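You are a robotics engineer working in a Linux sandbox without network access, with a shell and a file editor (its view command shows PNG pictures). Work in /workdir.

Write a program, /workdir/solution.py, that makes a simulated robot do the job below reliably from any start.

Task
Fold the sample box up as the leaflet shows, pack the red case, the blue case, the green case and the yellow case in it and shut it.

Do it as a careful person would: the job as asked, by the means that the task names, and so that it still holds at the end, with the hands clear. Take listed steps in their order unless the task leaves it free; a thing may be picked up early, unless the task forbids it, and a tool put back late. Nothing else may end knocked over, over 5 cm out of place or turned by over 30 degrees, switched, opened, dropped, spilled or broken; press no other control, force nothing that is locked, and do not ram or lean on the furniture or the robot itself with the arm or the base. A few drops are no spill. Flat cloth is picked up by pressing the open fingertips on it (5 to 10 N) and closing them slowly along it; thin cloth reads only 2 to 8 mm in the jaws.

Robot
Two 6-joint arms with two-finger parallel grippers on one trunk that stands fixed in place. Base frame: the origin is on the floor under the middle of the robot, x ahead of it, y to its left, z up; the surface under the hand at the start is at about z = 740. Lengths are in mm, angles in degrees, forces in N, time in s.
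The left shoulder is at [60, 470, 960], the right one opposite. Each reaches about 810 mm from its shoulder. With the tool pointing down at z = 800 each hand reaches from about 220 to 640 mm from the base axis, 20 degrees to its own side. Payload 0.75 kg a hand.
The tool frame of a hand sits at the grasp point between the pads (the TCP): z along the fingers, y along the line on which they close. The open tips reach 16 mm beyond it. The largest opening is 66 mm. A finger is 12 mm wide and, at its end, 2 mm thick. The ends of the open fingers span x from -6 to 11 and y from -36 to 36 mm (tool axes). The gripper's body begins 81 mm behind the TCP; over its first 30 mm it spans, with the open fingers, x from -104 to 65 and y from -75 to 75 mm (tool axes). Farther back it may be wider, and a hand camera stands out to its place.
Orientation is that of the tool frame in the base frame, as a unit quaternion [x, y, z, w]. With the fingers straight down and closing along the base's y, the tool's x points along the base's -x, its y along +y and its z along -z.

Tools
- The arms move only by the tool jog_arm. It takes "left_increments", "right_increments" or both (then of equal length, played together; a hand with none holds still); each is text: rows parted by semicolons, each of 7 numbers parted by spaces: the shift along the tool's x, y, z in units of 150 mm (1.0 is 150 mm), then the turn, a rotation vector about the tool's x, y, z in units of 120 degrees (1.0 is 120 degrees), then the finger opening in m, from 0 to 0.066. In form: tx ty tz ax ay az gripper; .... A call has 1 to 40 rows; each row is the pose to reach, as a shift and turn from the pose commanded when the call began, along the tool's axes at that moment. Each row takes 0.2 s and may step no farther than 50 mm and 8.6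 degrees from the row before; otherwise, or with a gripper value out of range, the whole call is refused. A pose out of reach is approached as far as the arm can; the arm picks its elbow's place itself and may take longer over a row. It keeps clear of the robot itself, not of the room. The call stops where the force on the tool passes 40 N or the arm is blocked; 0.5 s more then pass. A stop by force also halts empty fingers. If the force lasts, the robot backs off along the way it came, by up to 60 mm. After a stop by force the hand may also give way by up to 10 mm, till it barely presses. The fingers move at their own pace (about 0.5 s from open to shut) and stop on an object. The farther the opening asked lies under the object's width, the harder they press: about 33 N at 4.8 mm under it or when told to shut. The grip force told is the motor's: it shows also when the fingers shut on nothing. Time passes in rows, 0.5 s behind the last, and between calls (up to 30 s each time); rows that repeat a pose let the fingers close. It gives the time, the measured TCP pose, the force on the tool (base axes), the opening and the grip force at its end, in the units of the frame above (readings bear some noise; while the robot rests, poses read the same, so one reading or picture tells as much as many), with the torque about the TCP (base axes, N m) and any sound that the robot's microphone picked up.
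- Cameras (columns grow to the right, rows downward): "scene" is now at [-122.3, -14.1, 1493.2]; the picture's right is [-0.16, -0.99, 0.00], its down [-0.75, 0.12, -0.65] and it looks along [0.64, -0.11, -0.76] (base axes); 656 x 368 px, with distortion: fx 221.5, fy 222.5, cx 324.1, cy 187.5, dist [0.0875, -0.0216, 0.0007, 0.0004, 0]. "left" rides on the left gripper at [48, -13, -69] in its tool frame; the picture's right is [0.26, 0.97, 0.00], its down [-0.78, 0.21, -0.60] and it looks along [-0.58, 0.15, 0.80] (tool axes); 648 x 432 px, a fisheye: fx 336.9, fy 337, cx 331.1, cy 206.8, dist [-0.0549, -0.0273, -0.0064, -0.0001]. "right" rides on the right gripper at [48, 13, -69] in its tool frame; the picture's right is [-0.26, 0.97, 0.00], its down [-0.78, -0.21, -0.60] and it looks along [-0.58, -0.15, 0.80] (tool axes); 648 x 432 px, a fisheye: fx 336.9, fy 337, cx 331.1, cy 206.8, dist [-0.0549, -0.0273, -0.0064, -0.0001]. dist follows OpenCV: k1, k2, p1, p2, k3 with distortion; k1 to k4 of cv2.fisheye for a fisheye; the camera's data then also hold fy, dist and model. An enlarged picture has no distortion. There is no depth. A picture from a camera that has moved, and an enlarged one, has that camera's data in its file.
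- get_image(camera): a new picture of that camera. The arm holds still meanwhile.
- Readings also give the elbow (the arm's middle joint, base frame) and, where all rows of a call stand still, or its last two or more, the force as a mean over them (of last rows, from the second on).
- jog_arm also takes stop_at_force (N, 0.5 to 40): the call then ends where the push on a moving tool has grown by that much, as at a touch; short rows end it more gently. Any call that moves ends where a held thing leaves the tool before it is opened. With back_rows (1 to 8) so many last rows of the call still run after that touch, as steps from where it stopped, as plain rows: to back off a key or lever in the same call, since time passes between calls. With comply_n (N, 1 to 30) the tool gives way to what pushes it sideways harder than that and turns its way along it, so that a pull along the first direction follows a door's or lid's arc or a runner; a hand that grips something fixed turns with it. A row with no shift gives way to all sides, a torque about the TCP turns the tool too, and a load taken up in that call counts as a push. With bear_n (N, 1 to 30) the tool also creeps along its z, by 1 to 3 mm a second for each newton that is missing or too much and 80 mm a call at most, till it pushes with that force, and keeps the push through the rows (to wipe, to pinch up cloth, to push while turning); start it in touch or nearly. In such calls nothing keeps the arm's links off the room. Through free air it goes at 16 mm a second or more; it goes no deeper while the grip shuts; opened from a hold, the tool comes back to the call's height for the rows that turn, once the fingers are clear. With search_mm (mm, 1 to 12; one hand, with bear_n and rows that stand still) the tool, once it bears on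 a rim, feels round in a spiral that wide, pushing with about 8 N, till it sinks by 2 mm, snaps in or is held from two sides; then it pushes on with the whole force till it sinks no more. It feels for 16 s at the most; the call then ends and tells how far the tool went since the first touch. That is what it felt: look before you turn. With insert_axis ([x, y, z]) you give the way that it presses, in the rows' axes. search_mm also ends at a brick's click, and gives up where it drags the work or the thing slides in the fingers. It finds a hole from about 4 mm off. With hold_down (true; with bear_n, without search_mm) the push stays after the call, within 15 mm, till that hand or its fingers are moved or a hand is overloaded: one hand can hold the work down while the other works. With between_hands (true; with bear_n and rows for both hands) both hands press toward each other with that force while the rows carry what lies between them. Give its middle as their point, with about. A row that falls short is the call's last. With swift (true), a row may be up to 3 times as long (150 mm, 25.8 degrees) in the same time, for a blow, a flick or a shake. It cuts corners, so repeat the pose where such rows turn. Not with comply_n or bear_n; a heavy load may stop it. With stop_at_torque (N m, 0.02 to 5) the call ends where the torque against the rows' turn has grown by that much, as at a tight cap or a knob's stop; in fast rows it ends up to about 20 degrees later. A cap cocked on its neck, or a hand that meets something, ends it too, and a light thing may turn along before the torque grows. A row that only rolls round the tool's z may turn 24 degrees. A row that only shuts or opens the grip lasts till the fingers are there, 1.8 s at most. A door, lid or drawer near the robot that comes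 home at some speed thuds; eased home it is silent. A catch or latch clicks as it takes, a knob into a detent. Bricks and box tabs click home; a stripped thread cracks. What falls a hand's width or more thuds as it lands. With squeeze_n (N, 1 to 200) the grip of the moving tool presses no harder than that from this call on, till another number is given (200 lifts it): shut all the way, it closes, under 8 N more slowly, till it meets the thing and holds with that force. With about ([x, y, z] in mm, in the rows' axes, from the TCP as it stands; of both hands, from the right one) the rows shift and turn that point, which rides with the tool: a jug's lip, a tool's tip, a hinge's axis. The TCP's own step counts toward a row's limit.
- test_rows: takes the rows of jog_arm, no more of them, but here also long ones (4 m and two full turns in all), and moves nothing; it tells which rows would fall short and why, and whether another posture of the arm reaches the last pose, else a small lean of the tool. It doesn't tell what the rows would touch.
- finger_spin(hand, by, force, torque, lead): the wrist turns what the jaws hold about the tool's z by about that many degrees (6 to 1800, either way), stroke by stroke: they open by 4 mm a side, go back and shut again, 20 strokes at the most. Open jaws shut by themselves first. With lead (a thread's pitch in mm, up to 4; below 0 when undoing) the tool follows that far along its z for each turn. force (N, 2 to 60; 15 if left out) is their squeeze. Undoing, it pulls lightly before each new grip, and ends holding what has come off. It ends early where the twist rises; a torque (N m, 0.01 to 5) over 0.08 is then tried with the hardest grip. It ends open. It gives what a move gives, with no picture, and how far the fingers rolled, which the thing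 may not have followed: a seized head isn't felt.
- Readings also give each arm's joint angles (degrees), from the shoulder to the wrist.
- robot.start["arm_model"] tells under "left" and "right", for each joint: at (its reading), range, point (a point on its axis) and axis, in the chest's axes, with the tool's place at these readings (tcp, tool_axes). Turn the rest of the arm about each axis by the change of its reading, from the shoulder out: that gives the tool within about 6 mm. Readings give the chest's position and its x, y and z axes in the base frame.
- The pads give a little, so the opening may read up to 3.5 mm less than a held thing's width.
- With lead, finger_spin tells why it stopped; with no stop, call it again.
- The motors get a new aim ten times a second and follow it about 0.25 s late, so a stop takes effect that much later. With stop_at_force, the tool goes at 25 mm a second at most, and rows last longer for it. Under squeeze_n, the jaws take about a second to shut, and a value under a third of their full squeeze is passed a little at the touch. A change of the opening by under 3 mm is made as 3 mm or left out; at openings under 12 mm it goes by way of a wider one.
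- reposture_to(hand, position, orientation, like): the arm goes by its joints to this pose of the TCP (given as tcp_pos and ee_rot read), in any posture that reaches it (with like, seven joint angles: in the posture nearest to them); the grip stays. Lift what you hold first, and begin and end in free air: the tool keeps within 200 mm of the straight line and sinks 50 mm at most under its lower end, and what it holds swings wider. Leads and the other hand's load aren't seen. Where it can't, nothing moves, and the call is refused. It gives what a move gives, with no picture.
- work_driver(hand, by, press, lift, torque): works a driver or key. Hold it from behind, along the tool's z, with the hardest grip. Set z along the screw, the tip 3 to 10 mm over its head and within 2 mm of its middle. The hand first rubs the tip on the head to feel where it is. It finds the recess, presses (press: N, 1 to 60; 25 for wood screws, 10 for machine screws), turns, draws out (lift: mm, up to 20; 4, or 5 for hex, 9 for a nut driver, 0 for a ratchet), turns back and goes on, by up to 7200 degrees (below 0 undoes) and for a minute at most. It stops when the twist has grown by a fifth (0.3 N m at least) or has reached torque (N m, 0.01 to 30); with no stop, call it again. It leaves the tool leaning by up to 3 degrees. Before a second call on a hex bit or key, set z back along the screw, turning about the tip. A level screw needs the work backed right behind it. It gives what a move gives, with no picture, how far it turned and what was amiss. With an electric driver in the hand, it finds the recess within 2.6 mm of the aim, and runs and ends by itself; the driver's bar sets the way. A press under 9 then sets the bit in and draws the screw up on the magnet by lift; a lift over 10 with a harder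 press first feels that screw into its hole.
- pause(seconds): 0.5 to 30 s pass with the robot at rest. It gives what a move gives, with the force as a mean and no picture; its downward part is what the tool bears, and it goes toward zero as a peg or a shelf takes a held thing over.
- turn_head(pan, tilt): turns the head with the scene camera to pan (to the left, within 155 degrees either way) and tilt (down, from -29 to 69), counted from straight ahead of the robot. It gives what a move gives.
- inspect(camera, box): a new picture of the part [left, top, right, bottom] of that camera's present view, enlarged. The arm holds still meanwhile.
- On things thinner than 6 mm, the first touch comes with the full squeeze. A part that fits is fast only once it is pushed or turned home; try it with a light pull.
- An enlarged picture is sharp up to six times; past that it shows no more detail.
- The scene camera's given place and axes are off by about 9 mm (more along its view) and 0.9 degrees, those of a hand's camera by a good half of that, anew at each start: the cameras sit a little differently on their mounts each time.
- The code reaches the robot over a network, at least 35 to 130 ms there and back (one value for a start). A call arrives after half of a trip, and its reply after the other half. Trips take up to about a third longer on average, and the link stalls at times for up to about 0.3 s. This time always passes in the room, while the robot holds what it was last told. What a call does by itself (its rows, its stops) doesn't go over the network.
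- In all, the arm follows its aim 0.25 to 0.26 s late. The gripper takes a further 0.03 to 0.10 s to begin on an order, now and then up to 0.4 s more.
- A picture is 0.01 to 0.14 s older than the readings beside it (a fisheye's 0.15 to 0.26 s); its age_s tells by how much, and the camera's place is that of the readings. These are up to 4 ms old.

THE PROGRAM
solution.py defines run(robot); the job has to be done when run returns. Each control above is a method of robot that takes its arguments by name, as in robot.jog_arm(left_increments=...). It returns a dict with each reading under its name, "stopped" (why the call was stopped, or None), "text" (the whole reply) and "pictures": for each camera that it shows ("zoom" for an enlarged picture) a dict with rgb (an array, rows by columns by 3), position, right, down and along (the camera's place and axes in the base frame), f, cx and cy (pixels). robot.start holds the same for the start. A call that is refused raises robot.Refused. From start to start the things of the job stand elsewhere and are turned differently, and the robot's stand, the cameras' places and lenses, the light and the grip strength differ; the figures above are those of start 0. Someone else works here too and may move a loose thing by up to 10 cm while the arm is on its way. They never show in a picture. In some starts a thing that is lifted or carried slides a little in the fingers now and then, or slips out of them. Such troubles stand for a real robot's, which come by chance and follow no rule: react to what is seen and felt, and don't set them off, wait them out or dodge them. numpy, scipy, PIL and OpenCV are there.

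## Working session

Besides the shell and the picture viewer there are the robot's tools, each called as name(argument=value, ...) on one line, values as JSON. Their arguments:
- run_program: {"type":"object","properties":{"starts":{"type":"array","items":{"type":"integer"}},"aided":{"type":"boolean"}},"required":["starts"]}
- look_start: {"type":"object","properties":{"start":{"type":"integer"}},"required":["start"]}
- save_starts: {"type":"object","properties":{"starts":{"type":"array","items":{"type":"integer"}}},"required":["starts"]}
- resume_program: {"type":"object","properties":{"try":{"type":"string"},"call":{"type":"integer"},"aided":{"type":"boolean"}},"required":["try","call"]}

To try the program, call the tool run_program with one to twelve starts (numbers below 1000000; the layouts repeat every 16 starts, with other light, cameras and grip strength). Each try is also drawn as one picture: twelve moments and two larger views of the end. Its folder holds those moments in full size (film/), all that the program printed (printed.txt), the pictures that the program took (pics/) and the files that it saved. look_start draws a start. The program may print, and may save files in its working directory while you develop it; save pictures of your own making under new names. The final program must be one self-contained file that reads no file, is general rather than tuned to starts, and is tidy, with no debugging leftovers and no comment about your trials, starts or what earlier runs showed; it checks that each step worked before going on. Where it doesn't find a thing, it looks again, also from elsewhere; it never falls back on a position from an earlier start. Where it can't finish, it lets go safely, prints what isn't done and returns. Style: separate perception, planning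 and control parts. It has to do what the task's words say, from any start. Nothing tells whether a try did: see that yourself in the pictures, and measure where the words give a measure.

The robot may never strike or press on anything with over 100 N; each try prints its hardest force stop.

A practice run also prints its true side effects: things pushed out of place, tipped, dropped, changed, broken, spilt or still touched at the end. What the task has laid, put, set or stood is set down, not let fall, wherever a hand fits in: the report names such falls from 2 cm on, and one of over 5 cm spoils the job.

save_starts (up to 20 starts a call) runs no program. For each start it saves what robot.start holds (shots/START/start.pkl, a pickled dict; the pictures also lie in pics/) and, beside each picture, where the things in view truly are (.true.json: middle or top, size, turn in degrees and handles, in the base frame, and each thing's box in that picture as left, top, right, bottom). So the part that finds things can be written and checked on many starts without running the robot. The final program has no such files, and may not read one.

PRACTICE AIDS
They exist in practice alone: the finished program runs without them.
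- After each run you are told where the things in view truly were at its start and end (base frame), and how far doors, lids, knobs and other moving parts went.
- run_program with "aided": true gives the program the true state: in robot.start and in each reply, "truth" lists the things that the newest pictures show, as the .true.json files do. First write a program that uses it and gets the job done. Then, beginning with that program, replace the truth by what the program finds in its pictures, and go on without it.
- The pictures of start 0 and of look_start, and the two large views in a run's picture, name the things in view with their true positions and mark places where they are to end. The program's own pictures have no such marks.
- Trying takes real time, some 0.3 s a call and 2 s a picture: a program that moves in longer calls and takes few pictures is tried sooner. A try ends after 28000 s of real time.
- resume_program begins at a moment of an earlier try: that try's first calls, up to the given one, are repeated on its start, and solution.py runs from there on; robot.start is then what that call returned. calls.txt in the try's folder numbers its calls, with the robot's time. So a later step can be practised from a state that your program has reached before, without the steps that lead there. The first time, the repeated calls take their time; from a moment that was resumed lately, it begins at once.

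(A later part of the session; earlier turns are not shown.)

```bash
cd /workdir; cat src/control.py src/work.py; cat dev/harness.py; cat dev/log.sh; cat solution.py
```

```text
from track import *

# ======================================================================================
# Control
# ======================================================================================

HAND_DOWN = np.diag([-1.0, 1.0, -1.0])
PRESSED_IN = 0.6                # how much lower a fingertip reads when it presses hard


class Stopped(Failed):
    """The robot ended a move by itself."""


def tip_at(point, R, part=(0, 0, 0)):
    """The tool's pose with the middle of the tips (or a part beside it, in tool axes) at a point."""
    return pose(point, R) @ pose(-TIP - vec(*part))


def raised(T, mm):
    return pose((0, 0, mm)) @ T


def raised_to(T, height):
    return raised(T, max(0.0, height - apply(T, TIP)[2]))


class Hand:
    """One arm: what it was told, what it reads, and how its joints trail their command."""

    def __init__(self, name, start, estimate):
        self.name, self.estimate = name, estimate
        self.command = self.goal = None
        self.synced = False                 # whether the command is known exactly
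        self.grip = WIDE_OPEN
        self.trim = np.zeros((2, 6))        # learnt lag of each joint, turning down and up
        self.sense = np.zeros(6)            # which way each joint last turned
        self.force = np.zeros(3)
        self.touches = 0
        self.take(start)

    def take(self, reply):
        self.read = tool_reading(reply, self.name)
        self.width = reply[self.name + "_grip_width"]
        self.felt = vec(*reply[self.name + "_contact_force"])

    @property
    def tool(self):
        return self.estimate.tool(self.name, self.read)

    @property
    def tip(self):
        return apply(self.tool, TIP)

    def commands(self, steps):
        """The poses to command so that the tool goes through these (pose, force) steps, in spite of
        its sag and of the dead band of its joints."""
        q_now = joints_for(self.name, self.read if self.force @ self.force < 1 else self.read_goal)
        commands, self.turned = [], np.zeros(6, bool)
        for tool, force in steps:
            q = self.estimate.joints(self.name, tool)
            frames = joint_frames(self.name, q)
            sag, band = sag_and_friction(frames)
            push = JOINT_GIVE * joint_torques(frames, apply(tool, TIP), force)
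            bearing_down = (np.abs(push) > 0.3) & (force @ force > 50)
            moves = np.abs(q - q_now) > np.where(bearing_down, 0.6, 0.05)
            self.sense = np.where(moves, np.sign(q - q_now), np.where(bearing_down, np.sign(push), self.sense))
            self.turned |= moves
            q_now = np.where(moves, q, q_now)
            lag = self.sense * band * np.where(bearing_down, 0.5, 1) + np.where(self.sense > 0, self.trim[1], self.trim[0])
            commands.append(tool_at(self.name, q - sag + lag + push))
        self.read_goal = tool_at(self.name, q)
        return commands

    def slacken(self):
        """After a stop the arm is told to stay where it is."""
        q = joints_for(self.name, self.read)
        self.command = tool_at(self.name, q - sag_and_friction(joint_frames(self.name, q))[0])
        self.goal, self.force, self.synced = self.tool, np.zeros(3), False

    def feel_table(self):
        """While the tip presses on flat card: learn by how much its height is off."""
        miss = self.tip[2] - apply(self.goal, TIP)[2] + PRESSED_IN
        if abs(miss) < (2.5 if self.touches else 7):
            self.touches += 1
            self.estimate.lift[self.name] -= miss * max(1 / self.touches, 0.4)

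    def learn(self):
        """After a free move: take part of what each joint fell short into its lag."""
        short = self.estimate.joints(self.name, self.goal) - joints_for(self.name, self.read)
        for j in np.flatnonzero(self.turned & (np.abs(short) < 1.5)):
            row = int(self.sense[j] > 0)
            gain = 0.6 if short[j] * self.sense[j] > 0 else 0.3
            self.trim[row, j] = np.clip(self.trim[row, j] + gain * short[j], -0.6, 0.6)


class Way:
    """A waypoint: the tool's pose, the opening (None: as before), the force to push with at the tip, the pace
    in mm a row, the rows to rest there, and whether the opening is asked for at once instead of bit by bit."""

    def __init__(self, tool, grip=None, force=(0, 0, 0), pace=20.0, rest=0, snap=False):
        self.tool, self.grip, self.force, self.pace, self.rest, self.snap = tool, grip, vec(*force), pace, rest, snap

    def seen_from(self, T):
        return Way(T @ self.tool, self.grip, T[:3, :3] @ self.force, self.pace, self.rest, self.snap)


class Motion:
    """Moves one or both hands through waypoints given as true poses."""

    def __init__(self, robot, estimate):
        self.robot = robot
        self.hands = {name: Hand(name, robot.start, estimate) for name in SIDE}
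        self.clicks = 0

    def take(self, reply):
        for hand in self.hands.values():
            hand.take(reply)
        self.reply = reply
        self.clicks += (reply.get("heard") or "").count("click")
        return reply

    def pause(self, seconds):
        self.take(self.robot.pause(seconds=seconds))

    def command(self, name, tool):
        """Command a pose outright."""
        self.take(self.robot.reposture_to(hand=name, position=tool[:3, 3].tolist(),
                                          orientation=Rotation.from_matrix(tool[:3, :3]).as_quat().tolist()))
        self.hands[name].command, self.hands[name].synced = tool, True

    def reposture(self, name, tool):
        self.command(name, tool)
        self.hands[name].goal, self.hands[name].force = self.hands[name].tool, np.zeros(3)

    def steps(self, paths):
        """Cut waypoints, played together, into rows of (pose, force, opening) for each hand."""
        last = {n: Way(self.hands[n].goal, self.hands[n].grip, self.hands[n].force) for n in paths}
        rows = {n: [] for n in paths}
        for ways in zip(*paths.values()):
            count = 1
            for name, way in zip(paths, ways):
                mm, degrees = gap_between(last[name].tool, way.tool)
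                count = max(count, int(np.ceil(max(mm / way.pace, degrees / min(6.0, way.pace * 0.6)))))
            rest = max(way.rest for way in ways)
            for name, way in zip(paths, ways):
                a = last[name]
                grip = a.grip if way.grip is None else way.grip
                for k in range(1, count + rest + 1):
                    f = min(k / count, 1.0)
                    tool = blend(a.tool @ pose(TIP), way.tool @ pose(TIP), f) @ pose(-TIP)
                    rows[name].append((tool, a.force + f * (way.force - a.force), a.grip + max(f, way.snap) * (grip - a.grip)))
                last[name] = Way(way.tool, grip, way.force)
        return rows

    def run(self, paths, free=False, carrying=False, **options):
        """paths: for each hand that moves, its waypoints. free: nothing is touched at their end."""
        rows = self.steps(paths)
        poses, grips = {}, {}
        for name, steps in rows.items():
            hand = self.hands[name]
            poses[name] = hand.commands([step[:2] for step in steps])
            grips[name] = [step[2] for step in steps]
            hand.goal, hand.force = steps[-1][:2]
        self.play(poses, grips, options, carrying)
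        if free:
            for name in paths:
                self.hands[name].learn()

    def play(self, poses, grips, options, carrying=False):
        """Send commanded poses, with rows put in where a step would be too long. Card that slips from
        between the fingers ends a call and slackens both arms; the rest is then sent again."""
        todo = [{name: (poses[name][k], grips[name][k]) for name in poses} for k in range(len(next(iter(poses.values()))))]
        while todo:
            rows, last = [], {name: self.hands[name].command for name in poses}
            for step in todo:
                gaps = np.array([gap_between(last[name], step[name][0]) for name in poses])
                count = int(np.ceil(max((gaps / (45.0, 8.0)).max(), 1e-6)))
                rows += [{name: (blend(last[name], step[name][0], i / count), step[name][1]) for name in poses}
                         for i in range(1, count + 1)]
                last = {name: step[name][0] for name in poses}
            batch, texts = rows[:40], {}
            for name in poses:
                hand = self.hands[name]
                numbers = [np.r_[nudge_of(inverse(hand.command) @ row[name][0]) / ([150] * 3 + [120] * 3),
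                                 np.clip(row[name][1], 0, WIDE_OPEN) / 1000] for row in batch]
                texts[name + "_increments"] = ";".join(" ".join("%.6f" % v for v in row) for row in numbers)
                hand.command, hand.grip = batch[-1][name]
            stopped = self.take(self.robot.jog_arm(**texts, **options))["stopped"]
            if "out of reach" in self.reply["text"]:
                stopped = "a pose was out of reach"
                print([l for l in self.reply["text"].split("\n") if "out of reach" in l])
            todo = rows[40:]
            if stopped:
                if carrying or "left the tool" not in stopped:
                    for hand in self.hands.values():
                        hand.slacken()
                    raise Stopped(stopped)
                print("   (", stopped, ")")
                done = re.search(r"row (\d+)", stopped)
                done = int(done.group(1)) if done else len(batch)
                for name in sorted(SIDE, key=lambda n: n in poses):
                    self.command(name, rows[done - 1][name][0] if name in poses else self.hands[name].command)
                todo = rows[done:]

    def move(self, name, *ways, free=False, **options):
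        self.run({name: list(ways)}, free, **options)

    def settle(self, name, tolerance=1.0, tries=4, **options):
        """Close in on the goal in free air."""
        hand = self.hands[name]
        for _ in range(tries):
            if np.linalg.norm(hand.tip - apply(hand.goal, TIP)) < tolerance:
                break
            self.move(name, Way(hand.goal), free=True, **options)
from control import *


def pointing(direction, chisel):
    """The tool's axes with the fingers along direction and its x as near to chisel as may be."""
    z = unit(direction)
    x = unit(vec(*chisel) - z * (z @ vec(*chisel)))
    return np.stack([x, np.cross(z, x), z], 1)


def leaning(azimuth, lean, roll=0.0):
    """The tool's axes with the fingers down, leant by lean so that they point toward azimuth; at roll 0
    the camera is on the side that they point away from."""
    return rz(azimuth) @ ry(-lean) @ rz(roll) @ HAND_DOWN


def bearing(hand, point):
    return heading(vec(*point) - shoulder(hand))


def park_pose(hand):
    return pose((300, 430 * SIDE[hand], 990), leaning(-85 * SIDE[hand], 18))
import sys, os, pickle, time, builtins, traceback
sys.path.insert(0,'/workdir/src')
from skills import *
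np.set_printoptions(precision=1, suppress=True, linewidth=170)
OUT=open('out.txt','w')
def log(*a): builtins._print(*[round(float(v),2) if isinstance(v,(float,np.floating)) else v for v in a],file=OUT,flush=True)
if not hasattr(builtins,'_print'): builtins._print=builtins.print
builtins.print=log
TRUE={'front wall':'front','wall top':'top','inner wall':'inner','back wall':'back','lid':'lid','lid flap':'flap'}
for w,t in (('left','-'),('right','+')):
    TRUE.update({w+' side':'side'+t,w+' front ear':'front ear'+t,w+' back ear':'back ear'+t,w+' lid wing':'wing'+t})
class Proxy:
    def __init__(s,robot,n=0): s.r=robot; s.n=n; s.start=robot.start; s.Refused=robot.Refused; s.truth={}; s.fresh={}; s.note(robot.start); s.hist=[]
    def note(s,r):
        s.fresh={}
        for t in r.get('truth',[]): s.truth[t['name']]=t; s.fresh[t['name']]=t
    def __getattr__(s,k):
        f=getattr(s.r,k)
        def g(**kw):
            s.n+=1; r=f(**kw); s.note(r); return r
        return g
    def angles(s): return {TRUE[n[11:]]:round(t['now'],1) for n,t in s.fresh.items() if n[11:] in TRUE and n.startswith('sample box')}
    def box(s):
        t=s.fresh.get('sample box'); return t and (t['centre'],t['yaw'],t['tilt'])
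def checkpoint(c,name):
    r=c.robot; c.robot=c.motion.robot=None
    for p in [getattr(c,'overview',None),*c.estimate.lenses.values()]:
        if p: p['rgb']=np.zeros((*p['rgb'].shape[:2],0),'u1')
    pickle.dump((c,r.n),open(f'cp_{name}.pkl','wb')); c.robot=c.motion.robot=r
    if not name.isdigit(): log('CHECKPOINT',name,'call',r.n)
def restore(robot,path):
    c,n=pickle.load(open('/workdir/runs/'+path,'rb')); c.robot=c.motion.robot=Proxy(robot,n); CELL.append(c)
    c.estimate.__dict__.setdefault('lift',dict.fromkeys(SIDE,0.0))
    c.estimate.__dict__.setdefault('lenses',{h:robot.start['pictures'].get(h) for h in SIDE} if 'pictures' in robot.start else {})
    c.estimate.__dict__.setdefault('offsets',np.zeros(12))
    for h in c.hands.values(): h.__dict__.setdefault('touches',0)
    return c
CELL=[]
SHOTS=[]
def shot(c,label='',cam='scene',pts=None):
    if cam=='scene': pic=c.zoom(c.corners() if pts is None else pts,8)
    else: pic=c.picture(cam)
    im=cv2.resize((255*(pic['rgb']/255)**.75).astype('u1'),(520,320),interpolation=cv2.INTER_AREA).copy(); cv2.putText(im,label,(5,18),0,.55,(255,255,0),2); SHOTS.append(im)
    S=SHOTS[-9:]; S=S+[im*0]*(-len(S)%3)
    cv2.imwrite('sheet.png',np.vstack([np.hstack(S[i:i+3]) for i in range(0,len(S),3)])[...,::-1])
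def state(c,h,label=''):
    H=c.hands[h]; B=inverse(c.estimate.box)
    log(label,h,'tip',apply(B,H.tip),'goal',apply(B@H.goal,TIP),'F',B[:3,:3]@H.felt,'w',H.width,{k:v for k,v in c.robot.angles().items() if abs(v)>.25},c.robot.box())
def guarded(f):
    def run(robot):
        try: f(robot)
        except Exception: log(traceback.format_exc())
        if CELL: checkpoint(CELL[-1],'end')
    return run
def sync(c,label='',show=False):
    """box pose from the scene camera, hinge angles from the truth"""
    est=c.estimate
    pic=c.zoom(c.corners(),10)
    for n,t in c.robot.truth.items():
        if n[11:] in TRUE and n.startswith('sample box'): est.expect(TRUE[n[11:]],t['now'],0.05)
    est.box_may_have_moved(8,3)
    r=est.see_box('scene',pic,c.solids(),(24,16,10,6,4,3,3))
    print('sync',label,int(r[0]),r[1],est.x[est.BOX],c.robot.box(),' '.join('%s:%d'%(k.replace('front ear','fe').replace('back ear','be'),round(v)) for k,v in est.angles.items() if abs(v)>1.6))
    if show: keep(pic,label)
    return est.box
def keep(pic,label):
    im=cv2.resize((255*(pic['rgb']/255)**.75).astype('u1'),(520,320),interpolation=cv2.INTER_AREA).copy(); cv2.putText(im,label,(5,18),0,.55,(255,255,0),2); SHOTS.append(im)
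    S=SHOTS[-9:]; S=S+[im*0]*(-len(S)%3)
    cv2.imwrite('sheet.png',np.vstack([np.hstack(S[i:i+3]) for i in range(0,len(S),3)])[...,::-1])
def cheat(c):
    b=c.robot.truth['sample box']; c.estimate.reset(c.estimate.BOX,(b['centre'][0]+4,b['centre'][1]+1,b['yaw']),(3,3,1))
SERVO=[]
_take=Motion.take
def take(self,reply):
    _take(self,reply)
    for n,h in self.hands.items():
        if h.command is not None and not reply.get('stopped'): SERVO.append((n,h.command.copy(),h.read.copy(),h.felt.copy(),vec(*reply[n+'_moment']),vec(*reply[n+'_joint angles'])))
    return reply
WATCH=[]
def peek(c,names):
    c.zoom(c.corners(names),2); A=c.robot.angles()
    return {n:A.get(n) for n in names} if len(names)<2 else [A.get(n) for n in names]+[c.robot.box() and c.robot.box()[0][:2]]
def note(c,stroke,run):
    H=c.hands[stroke.hand]; C=inverse(c.estimate.box@stroke.frame)
    print('  ',stroke.hand[0],run,'tip',apply(C,H.tip),'off',apply(C,H.tip)-apply(C@H.goal,TIP),'F',C[:3,:3]@H.felt,'w',H.width,c.motion.reply[stroke.hand+'_grasp_force'],c.motion.reply.get('heard') or '',peek(c,WATCH) if WATCH else '')
DATA=[]
GROUPS=(['side+','front ear+','back ear+','front','top','inner'],['side-','front ear-','back ear-','back'],['lid','wing+','wing-','flap'])
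def true_angles(c): return {TRUE[n[11:]]:t['now'] for n,t in c.robot.truth.items() if n[11:] in TRUE and n.startswith('sample box')}
def record(c,cam,pic,hinges,hand):
    est=c.estimate
    DATA.append(dict(cam=cam,n=c.robot.n,pic={k:v for k,v in pic.items() if k!='rgb'},hinges=hinges,hand=hand,x=est.x.copy(),cov=est.cov.copy(),solids=c.solids(),
        angles=true_angles(c),box=c.robot.truth.get('sample box'),offsets=est.offsets.copy(),cases=dict(c.room.cases),tools={h.name:(h.read,h.width) for h in c.hands.values()}))
    pickle.dump((DATA,est.mount,c.gains),open('data.pkl','wb'))
def short(A): return ' '.join('%s:%d'%(k.replace('front ear','fe').replace('back ear','be'),round(v)) for k,v in A.items() if abs(v)>1.6)
_view=Cell.view
def view(c,name,points):
    V=_view(c,name,points); record(c,name,V.whole,*getattr(c,'asked',((),False))); return V
_init=View.__init__
def vinit(s,name,picture,*a): _init(s,name,picture,*a); s.whole=picture
View.__init__=vinit
def observe(c,*hinges,place_only=False):
    est=c.estimate; c.asked=(hinges,place_only)
    if hinges:
        for names in GROUPS: c.zoom(c.corners(names),2)
    t0=time.process_time()
    Cell.observe(c,*hinges,place_only=place_only)
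    if 'sample box' not in c.robot.truth: return
    b=c.robot.truth['sample box']; t=vec(*b['centre'][:2],b['yaw'])
    if not hasattr(c,'bias'): c.bias=est.x[est.BOX]-t
    A=true_angles(c); E=est.angles; d=est.x[est.BOX]-t-c.bias
    old=getattr(c,'said',{}); ch=[k for k,v in A.items() if (abs(v-E[k])>4 and (abs(v-old.get(k,(0,0))[0])>2.5 or abs(E[k]-old.get(k,(0,0))[1])>2.5)) or k in hinges]
    if hinges or not place_only or np.abs(d*(1,1,2)).max()>3:
        print('aim ' if place_only else 'sync',c.robot.n,est.x[est.BOX].round(),'err',d,('tilt %.0f'%b['tilt'])*(b['tilt']>1),' '.join('%s:%.0f/%.0f'%(k.replace('front ear','fe').replace('back ear','be'),E[k],A[k]) for k in ch)); c.said={**old,**{k:(A[k],E[k]) for k in ch}}
    if len(c.parked())==2: checkpoint(c,str(c.robot.n))
def dev(c):
    c.__class__=Job; Job.note=note; Job.observe=observe; Job.view=view
    return c
def watch(*n): WATCH[:]=n
def go(c,first=None,last=None):
    names=[n for n,_ in c.steps()]
    for name,step in c.steps()[names.index(first) if first else 0:names.index(last)+1 if last else None]:
        print('==',name,'t',c.motion.reply['time_s']); step(); checkpoint(c,name.replace(' ','_'))
def again(c,task):
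    """the worker and holder of a task that the hands are at"""
    def near(strokes,way): return min(strokes,key=lambda s:sum(gap_between(c.estimate.box@way(s).tool,c.hands[s.hand].goal)))
    h=near(task.holders,lambda s:s.runs['press'][-1])
    return min((s for s in task.workers if s.hand!=h.hand),key=lambda s:min(sum(gap_between(c.estimate.box@w.tool,c.hands[s.hand].goal)) for r in s.runs.values() for w in r)),h
def each(c,w,run,**o):
    for k in range(len(w.runs[run])): c.do(w,run,part=slice(k,k+1),**o)
def restore_any(robot,name):
    import glob
    best=[]
    start=os.getcwd(); 
    for k,p in enumerate(sorted(glob.glob(f'/workdir/runs/*/cp_{name}.pkl'),reverse=True)[:14]):
        try: c,n=pickle.load(open(p,'rb'))
        except Exception: continue
        r=c.motion.reply
        best.append((0.01*k+abs(r['time_s']-robot.start['time_s'])+sum(np.abs(np.array(r[h+'_tcp_pos'])-robot.start[h+'_tcp_pos']).sum() for h in SIDE),p[14:]))
    best.sort(); log('restored',best[:2]); return restore(robot,best[0][1])
def adopt(robot,path,call):
    """an earlier checkpoint, brought up to a later moment at which both hands are parked"""
    c=dev(restore(robot,path)); c.robot.n=call; est=c.estimate
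    for h in SIDE: c.hands[h].take(robot.start); c.motion.reposture(h,park_pose(h))
    c.motion.run({h:[Way(park_pose(h),66)] for h in SIDE})
    for names in GROUPS: c.zoom(c.corners(names),2)
    c.zoom(c.corners(),2)
    for n,a in true_angles(c).items(): est.expect(n,a,0.05)
    b=c.robot.truth['sample box']; est.x[est.BOX]=vec(*b['centre'][:2],b['yaw'])+c.bias
    c.observe(); return c
d=$(ls -d /workdir/runs/*/ | tail -${1:-1}); for r in $d; do echo $r; cat ${r}out.txt | cut -c1-200 | grep -v "leave\|^ *~\|CHECK"; cp ${r}sheet.png /workdir/s.png 2>/dev/null; done
import sys; sys.path.insert(0,'/workdir/dev')
from harness import *
@guarded
def run(robot):
    c=dev(restore(robot,'093_start5/cp_end.pkl'))
    w,h=again(c,roll_task(53,36,72))
    watch('front','top','inner')
    base=inverse(w.frame)@w.runs['pinch'][0].tool@pose(TIP)
    def at(z,tilt,grip,down=0,**how): return Way(pose((-4.2,0,z),ry(-tilt)@base[:3,:3])@pose(-TIP),grip,(0,0,-down),**how).seen_from(w.frame)
    def go(label,*ways,**o): w.runs[label]=list(ways); c.do(w,label,**o)
    for sq in (10,14):
        go('up',at(41,0,15,pace=3,rest=2))
        go('pinch',at(41,0,0,3,rest=4,snap=True),squeeze_n=sq)
        for z in (37,32,27,22,16): go('z%d'%z,at(z,0,0,1.4*sq,pace=1.5))
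        go('open',at(16,0,18,rest=2,snap=True))
```

```bash
cd /workdir; cat src/boxmodel.py; cat src/track.py
```

```text
from armmodel import *

# ======================================================================================
# Model of the box. Box frame: origin under the middle of the floor, u across the blank,
# v along it toward the lid, z up. "+" and "-" name the parts at positive and negative u.
# ======================================================================================

CARD = 2.8                      # thickness
SIDE_U, WALL_V, WALL_H = 91.5, 76.6, 45.1
EAR_V, WING_U = 73.3, 87.0
TOP_V, INNER_V, INNER_END_V = -121.6, -128.3, -170.4
INNER_H = INNER_V - INNER_END_V
LID_V, FLAP_V, FLAP_END_V = 121.6, 264.7, 300.7
SLOTS = [[(s * 33, -67.5), (s * 69, -67.5), (s * 69, -72), (s * 33, -72)] for s in (1, -1)]


def mirrored(half):
    return half + [(-u, v) for u, v in reversed(half)]


def make_panels():
    """name: (parent, a point of the hinge, its axis, outline), all as in the flat blank."""
    panels = {
        "floor": (None, (0, 0), (1, 0), mirrored([(SIDE_U, -WALL_V), (SIDE_U, WALL_V)])),
        "front": ("floor", (0, -WALL_V), (-1, 0), mirrored([(93, TOP_V), (93, -80), (SIDE_U, -WALL_V)])),
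        "top": ("front", (0, TOP_V), (-1, 0), mirrored([(88.5, INNER_V), (88.5, TOP_V)])),
        "inner": ("top", (0, INNER_V), (-1, 0), mirrored(
            [(33, INNER_END_V), (35, -173.4), (66, -173.4), (68, INNER_END_V), (86, INNER_END_V), (88.5, INNER_V)])),
        "back": ("floor", (0, WALL_V), (1, 0), mirrored([(92.5, WALL_V), (92.5, LID_V)])),
        "lid": ("back", (0, LID_V), (1, 0), mirrored([(88.5, LID_V), (88.5, FLAP_V)])),
        "flap": ("lid", (0, FLAP_V), (1, 0), mirrored([(83, FLAP_V), (71, FLAP_END_V)])),
    }
    for s, tag in ((1, "+"), (-1, "-")):
        def sided(points):
            return [(s * u, v) for u, v in points[::s]]
        panels["side" + tag] = ("floor", (s * SIDE_U, 0), (0, -s), sided(
            [(SIDE_U, -EAR_V), (136.6, -EAR_V), (136.6, EAR_V), (SIDE_U, EAR_V)]))
        panels["front ear" + tag] = ("side" + tag, (0, -EAR_V), (-1, 0), sided(
            [(95.3, -EAR_V), (95.3, -131), (125, -131), (134.5, -112), (134.5, -EAR_V)]))
        panels["back ear" + tag] = ("side" + tag, (0, EAR_V), (1, 0), sided(
            [(134.5, EAR_V), (134.5, 106), (125, 125), (95.3, 125), (95.3, EAR_V)]))
        panels["wing" + tag] = ("lid", (s * WING_U, 0), (0, -s), sided(
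            [(88.5, 128), (96, 129.5), (103, 134), (110, 142), (118, 154), (124.5, 167), (124.5, 242), (88.5, 256.5)]))
    return {name: (parent, vec(*at, CARD / 2), vec(*axis, 0), np.array(outline, float))
            for name, (parent, at, axis, outline) in panels.items()}


PANELS = make_panels()
HINGES = [name for name in PANELS if name != "floor"]


def panel_poses(angles):
    """For each panel, the pose that takes its points of the flat blank to their folded places."""
    poses = {"floor": np.eye(4)}
    for name in HINGES:
        parent, at, axis, _ = PANELS[name]
        R = turn(axis * angles.get(name, 0.0))
        poses[name] = poses[parent] @ pose(at - R @ at, R)
    return poses


def inside_polygon(outline, points):
    """Which of the points (.., 2) lie within the outline."""
    x, y = points[..., 0], points[..., 1]
    inside = np.zeros(x.shape, bool)
    for (ax, ay), (bx, by) in zip(outline, np.roll(outline, -1, 0)):
        if ay != by:
            inside ^= ((ay > y) != (by > y)) & (x < ax + (y - ay) * (bx - ax) / (by - ay))
    return inside


def make_rim(step=4.0):
    """Points along the cut edges: their panel's number, place, outward normal, and their edge's number."""
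    rim = []
    edge = 0
    for number, (name, (_, _, _, outline)) in enumerate(PANELS.items()):
        for loop in [outline] + ([np.array(s, float) for s in SLOTS] if name == "floor" else []):
            for a, b in zip(loop, np.roll(loop, -1, 0)):
                length = np.linalg.norm(b - a)
                if length < 6:
                    continue
                edge += 1
                t = (b - a) / length
                n = vec(t[1], -t[0])
                if inside_polygon(loop, (a + b) / 2 + 0.3 * n) == (loop is outline):
                    n = -n
                for d in np.linspace(2, length - 2, max(2, int(length / step))):
                    p = a + d * t
                    joined = loop is outline and any(inside_polygon(o[3], p + 1.8 * n) for o in PANELS.values())
                    rim.append((number, *p, *n, edge, joined))
    rim = np.array(rim)
    return rim[:, 0].astype(int), rim[:, 1:3], rim[:, 3:5], rim[:, 5].astype(int), rim[:, 6] > 0


RIM_PANEL, RIM_AT, RIM_NORMAL, RIM_EDGE, RIM_IS_CREASE = make_rim()


def fold_points(poses, panel, points):
    stack = np.array([poses[name] for name in PANELS])[panel]
    return np.einsum("nij,nj->ni", stack[:, :3, :3], points) + stack[:, :3, 3]


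def rim_points(angles):
    """Points on the edges of all panels, in the box frame."""
    return fold_points(panel_poses(angles), RIM_PANEL, np.c_[RIM_AT, np.full(len(RIM_AT), CARD / 2)])


def distance_to_block(points, low, high):
    return np.linalg.norm(np.maximum(np.maximum(low - points, points - high), 0), axis=-1)


CASE_WIDTH, CASE_HEIGHT = 41.0, 18.0
CASE_SPOTS = {"red": (38, -25), "blue": (-38, -25), "green": (38, 28), "yellow": (-38, 28)}
from vision import *


def make_corners():
    """All corners of the outlines at both faces of the card: their panel's number and place, and for
    each side of an outline its corner numbers, its outward normal and the hinge that it lies on, if any."""
    panel, corners, sides = [], [], []
    for number, (name, (parent, _, _, outline)) in enumerate(PANELS.items()):
        first, count = len(corners), len(outline)
        corners += [(*p, z) for z in (0, CARD) for p in outline]
        panel += [number] * 2 * count
        for i in range(count):
            j = (i + 1) % count
            middle, n = (outline[i] + outline[j]) / 2, unit(outline[j] - outline[i])[::-1] * (1, -1)
            n = -n if inside_polygon(outline, middle + 0.3 * n) else n
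            beside = [other for other in PANELS if inside_polygon(PANELS[other][3], middle + 1.8 * n)]
            hinge = next((name if other == parent else other for other in beside if other == parent or PANELS[other][0] == name), None)
            sides.append((number, first + vec(i, j, j + count, i + count).astype(int), (*n, 0), hinge))
    return np.array(panel), np.array(corners), sides


CORNER_PANEL, CORNER_AT, SIDES = make_corners()
SIDE_PANEL, SIDE_CORNERS, SIDE_NORMAL = (np.array([side[k] for side in SIDES]) for k in range(3))
FIRST_CORNER = np.searchsorted(CORNER_PANEL, range(len(PANELS) + 1))
SIDES_OF = [np.flatnonzero(SIDE_PANEL == k) for k in range(len(PANELS))]


def painting_order(points, pixels, stack, facing):
    """The panels from the hindmost on. facing: for each, 1 if its inner face is seen, else -1."""
    first = FIRST_CORNER[:-1]
    height = (points @ stack[:, :3, 2].T - (stack[:, :3, 2] * stack[:, :3, 3]).sum(1) - CARD / 2) * facing
    behind, before = np.maximum.reduceat(height, first) < 3.2, np.minimum.reduceat(height, first) > -3.2
    low, high = np.minimum.reduceat(pixels, first), np.maximum.reduceat(pixels, first)
    hides = ~behind & ~before.T & (low[:, None] < high).all(2) & (high[:, None] > low).all(2)
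    order, left = [], list(np.argsort(-np.add.reduceat(points[:, 2], first) / np.diff(FIRST_CORNER)))
    count = hides.sum(1)
    while left:
        order.append(min(left, key=count.__getitem__))
        left.remove(order[-1])
        count = count - hides[:, order[-1]]
    return order


def draw_box(picture, to_camera, angles, shape, scale):
    """An image with two channels: where the picture would show card, and where edges."""
    stack = to_camera @ np.array(list(panel_poses(angles).values()))
    points = np.einsum("nij,nj->ni", stack[CORNER_PANEL, :3, :3], CORNER_AT) + stack[CORNER_PANEL, :3, 3]
    pixels = np.rint(((project(picture, points) + 0.5) * scale - 0.5) * 16).astype(np.int32)
    facing = -np.sign((stack[:, :3, 2] * points[FIRST_CORNER[:-1]]).sum(1))
    turned = (np.einsum("nij,nj->ni", stack[SIDE_PANEL, :3, :3], SIDE_NORMAL) * points[SIDE_CORNERS[:, 0]]).sum(1) < 0
    image = np.zeros((*shape, 2), np.uint8)
    for k in painting_order(points, pixels, stack, facing):
        near = slice(2, 4) if facing[k] > 0 else slice(0, 2)
        cv2.fillPoly(image, [pixels[SIDE_CORNERS[SIDES_OF[k], 3 * (facing[k] > 0)]]], (255, 0), cv2.LINE_8, 4)
        for i in SIDES_OF[k]:
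            hinge = SIDES[i][3]
            edge = 255 if hinge is None else min(abs(angles[hinge]), 90) * (0.7 if facing[k] > 0 else 1.8)
            if turned[i]:
                cv2.fillConvexPoly(image, pixels[SIDE_CORNERS[i]], (255, 255 * (hinge is None)), cv2.LINE_8, 4)
            if edge > 20:
                cv2.line(image, *pixels[SIDE_CORNERS[i, near]].tolist(), (255, edge), 1, cv2.LINE_8, 4)
        if k == 0 and facing[0] > 0:
            for slot in SLOTS:
                at = project(picture, apply(stack[0], np.c_[slot, np.full(4, CARD)]))
                cv2.fillConvexPoly(image, np.rint(((at + 0.5) * scale - 0.5) * 16).astype(np.int32), (0, 255), cv2.LINE_8, 4)
    return image


def card_evidence(rgb, clear):
    """For each pixel, how much it speaks for card, and for an edge."""
    rgb = cv2.GaussianBlur(rgb.astype("f4"), (0, 0), 0.6)
    hue, saturation, value = cv2.split(cv2.cvtColor(rgb, cv2.COLOR_RGB2HSV))
    brown = (np.abs(hue - 31) < 15) & (saturation < 0.7)
    card = value[brown & (saturation > 0.34) & (clear > 0)]
    if len(card) < 500:
        return np.zeros((*clear.shape, 2), "f4")
    lit, around = np.percentile(card, 85), np.ones((5, 5))
    other = ((value > 0.55 * lit) & (saturation < 0.25)) | ((value > 0.35 * lit) & (saturation > 0.33) & ~brown)
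    tone = (rgb[..., 0] - rgb[..., 2]) / lit
    least = np.percentile(tone[clear > 0], 20) + 0.05
    low, high = cv2.erode(tone, around), cv2.dilate(tone, around)
    card = np.where(low < least, (tone - np.maximum(least, low + 0.3 * (high - low))) / np.maximum((high - low) / 3, 0.03), 1)
    slope = np.hypot(cv2.Sobel(value, -1, 1, 0), cv2.Sobel(value, -1, 0, 1)) / 8 / (cv2.dilate(value, around) + 0.3 * lit)
    evidence = np.dstack([np.where(other, -0.7, np.clip(card, -1, 1)), 3 * (slope / (slope + 0.05) - 0.3)])
    return (evidence * clear[..., None]).astype("f4")


# A state of the fit: the box's x, y and yaw, its hinge angles, and for each hand how its camera is off its reading.
FOLDS = slice(3, 3 + len(HINGES))
OFFSET = {hand: slice(FOLDS.stop + 6 * k, FOLDS.stop + 6 * k + 6) for k, hand in enumerate(SIDE)}
AXES = np.eye(FOLDS.stop + 12)
HINGE_RANGE = {hinge: (-30, 140) if "ear" in hinge else (-1, 125) for hinge in HINGES}


def folding(**degrees):
    return sum(AXES[3 + HINGES.index(hinge)] * value for hinge, value in degrees.items())


def with_angles(state, angles):
    return state + folding(**{hinge: angle - state @ folding(**{hinge: 1}) for hinge, angle in angles.items()})


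def state_corners(state):
    """The corners of the box in the base frame."""
    poses = panel_poses(dict(zip(HINGES, state[FOLDS])))
    return apply(on_table(*state[:3]), fold_points(poses, CORNER_PANEL, CORNER_AT))


BOX_STEPS = [AXES[0], AXES[1], 0.4 * AXES[2], 0.4 * AXES[2] + 0.6 * AXES[0]]
HINGE_STEPS = ([folding(**{hinge: 0.4 if hinge in ("back", "lid") else 1.3}) for hinge in HINGES]
               + [folding(front=1, top=-1), folding(top=4, inner=-4), folding(back=1, lid=-1.3), folding(lid=0.4, flap=-1.5)])
OFFSET_COST = np.r_[np.zeros(FOLDS.stop), [0, 0, 15, 0, 0, 1000] * 2]
LOWEST, HIGHEST = (vec(*[bound] * 3, *(HINGE_RANGE[hinge][k] for hinge in HINGES), *[bound] * 12) for k, bound in enumerate((-1e4, 1e4)))


class View:
    """A picture of the box, as evidence at full and at half size."""

    def __init__(self, name, picture, camera, gains, clear, points):
        self.name, self.camera, self.scores = name, camera, {}
        pixels = project(picture, apply(inverse(camera), points))
        left, top = np.clip(pixels.min(0) - 30, 0, np.array(clear.shape[::-1]) - 40).astype(int)
        width, height = 2 * (np.maximum(np.minimum(pixels.max(0) + 30, clear.shape[::-1]) - (left, top), 40).astype(int) // 2)
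        part = np.s_[top:top + height, left:left + width]
        self.picture = dict(picture, cx=picture["cx"] - left, cy=picture["cy"] - top)
        self.evidence = {1: card_evidence(picture["rgb"] * gains, clear)[part] / 255}
        self.evidence[0.5] = 4 * cv2.resize(self.evidence[1], None, fx=0.5, fy=0.5, interpolation=cv2.INTER_AREA)

    def draw(self, state, scale=1):
        camera = self.camera @ nudge(state[OFFSET[self.name]]) if self.name in OFFSET else self.camera
        return draw_box(self.picture, inverse(camera) @ on_table(*state[:3]), dict(zip(HINGES, state[FOLDS])),
                        self.evidence[scale].shape[:2], scale)

    def score(self, state, scale):
        key = (scale, *state[:FOLDS.stop], *state[OFFSET.get(self.name, slice(0))])
        if key not in self.scores:
            self.scores[key] = np.dot(self.draw(state, scale).ravel().astype("f4"), self.evidence[scale].ravel())
        return self.scores[key]


class BoxFit:
    """Finds the state of the box whose drawings agree best with the views."""

    def __init__(self, views, before):
        self.views, self.before = views, before
        offsets = [AXES[OFFSET[view.name]] for view in views if view.name in OFFSET]
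        self.aim_steps = [step for axes in offsets for step in 0.12 * axes[3:5]]
        self.range_steps = [step for axes in offsets for step in (2 * axes[2], 0.3 * axes[5])]

    def score(self, state, scale):
        change = np.minimum(3 * np.abs(state - self.before)[FOLDS], 100).sum()
        return sum(view.score(state, scale) for view in self.views) - change - state ** 2 @ OFFSET_COST

    def climb(self, state, steps, sizes, scale):
        best = self.score(state, scale)
        for size, step in itertools.product(sizes, steps):
            for sign in (size, -size):
                start = best
                while True:
                    trial = np.clip(state + sign * step, LOWEST, HIGHEST)
                    score = self.score(trial, scale)
                    if score <= best:
                        break
                    state, best = trial, score
                if best > start:
                    break
        return state

    def best(self, states):
        return max(states, key=lambda state: self.score(state, 0.5))

    def aim(self, state):
        """The same state, with the hands' cameras set so that they show the box where it is."""
        state = self.climb(state, self.aim_steps, (6, 3, 1.5), 0.5)
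        return self.climb(state, self.aim_steps + self.range_steps, (1.5, 0.8, 0.4), 1)

    def place(self, state):
        """The same box where it lies now."""
        state = self.climb(state, BOX_STEPS, (24, 8, 3), 0.5)
        return self.climb(state, self.aim_steps + BOX_STEPS, (1.5, 0.8, 0.4), 1)

    def solve(self, guesses, hinges):
        state = self.best([self.climb(guess, BOX_STEPS, (24, 8, 3), 0.5) for guess in guesses])
        state = self.climb(state, self.aim_steps + BOX_STEPS, (3, 1.5), 0.5)
        for hinge in hinges:
            state = self.best([state] + [with_angles(state, {hinge: a}) for a in np.arange(*HINGE_RANGE[hinge], 4)])
        moving = (np.abs(state) > 2) + folding(**dict.fromkeys(hinges, 1))
        steps = [step for step in HINGE_STEPS if np.any(step * moving)] + self.aim_steps + BOX_STEPS + self.range_steps
        return self.climb(self.climb(state, steps, (3, 1.5), 0.5), steps, (1.5, 0.8, 0.8, 0.4, 0.4), 1)


ROLLED = {"front": 89, "top": 89, "inner": 90, "front ear+": 90, "front ear-": 90, "side+": 89, "side-": 89}
LID_IN = {"back": 89, "back ear+": 90, "back ear-": 90, "wing+": 91, "wing-": 91}
STAGES = {"side": [20, 80], "ear": [85], "wing": [22, 95], "flap": [22, 65],
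          "front": [dict(front=0, top=8, inner=4), dict(front=48, top=52, inner=10), dict(front=70, top=60, inner=60), ROLLED],
          "back": [dict(back=6, lid=0), dict(back=40, lid=0), dict(back=55, lid=45), dict(LID_IN, lid=68), dict(LID_IN, lid=92, flap=84)]}


def likely_states(state, hinge):
    """The state as it was, and as work on a hinge may have left it."""
    stages = next((stages for key, stages in STAGES.items() if hinge.rstrip("+-").endswith(key)), [])
    return [state] + [with_angles(state, stage if isinstance(stage, dict) else {hinge: stage}) for stage in stages]
```

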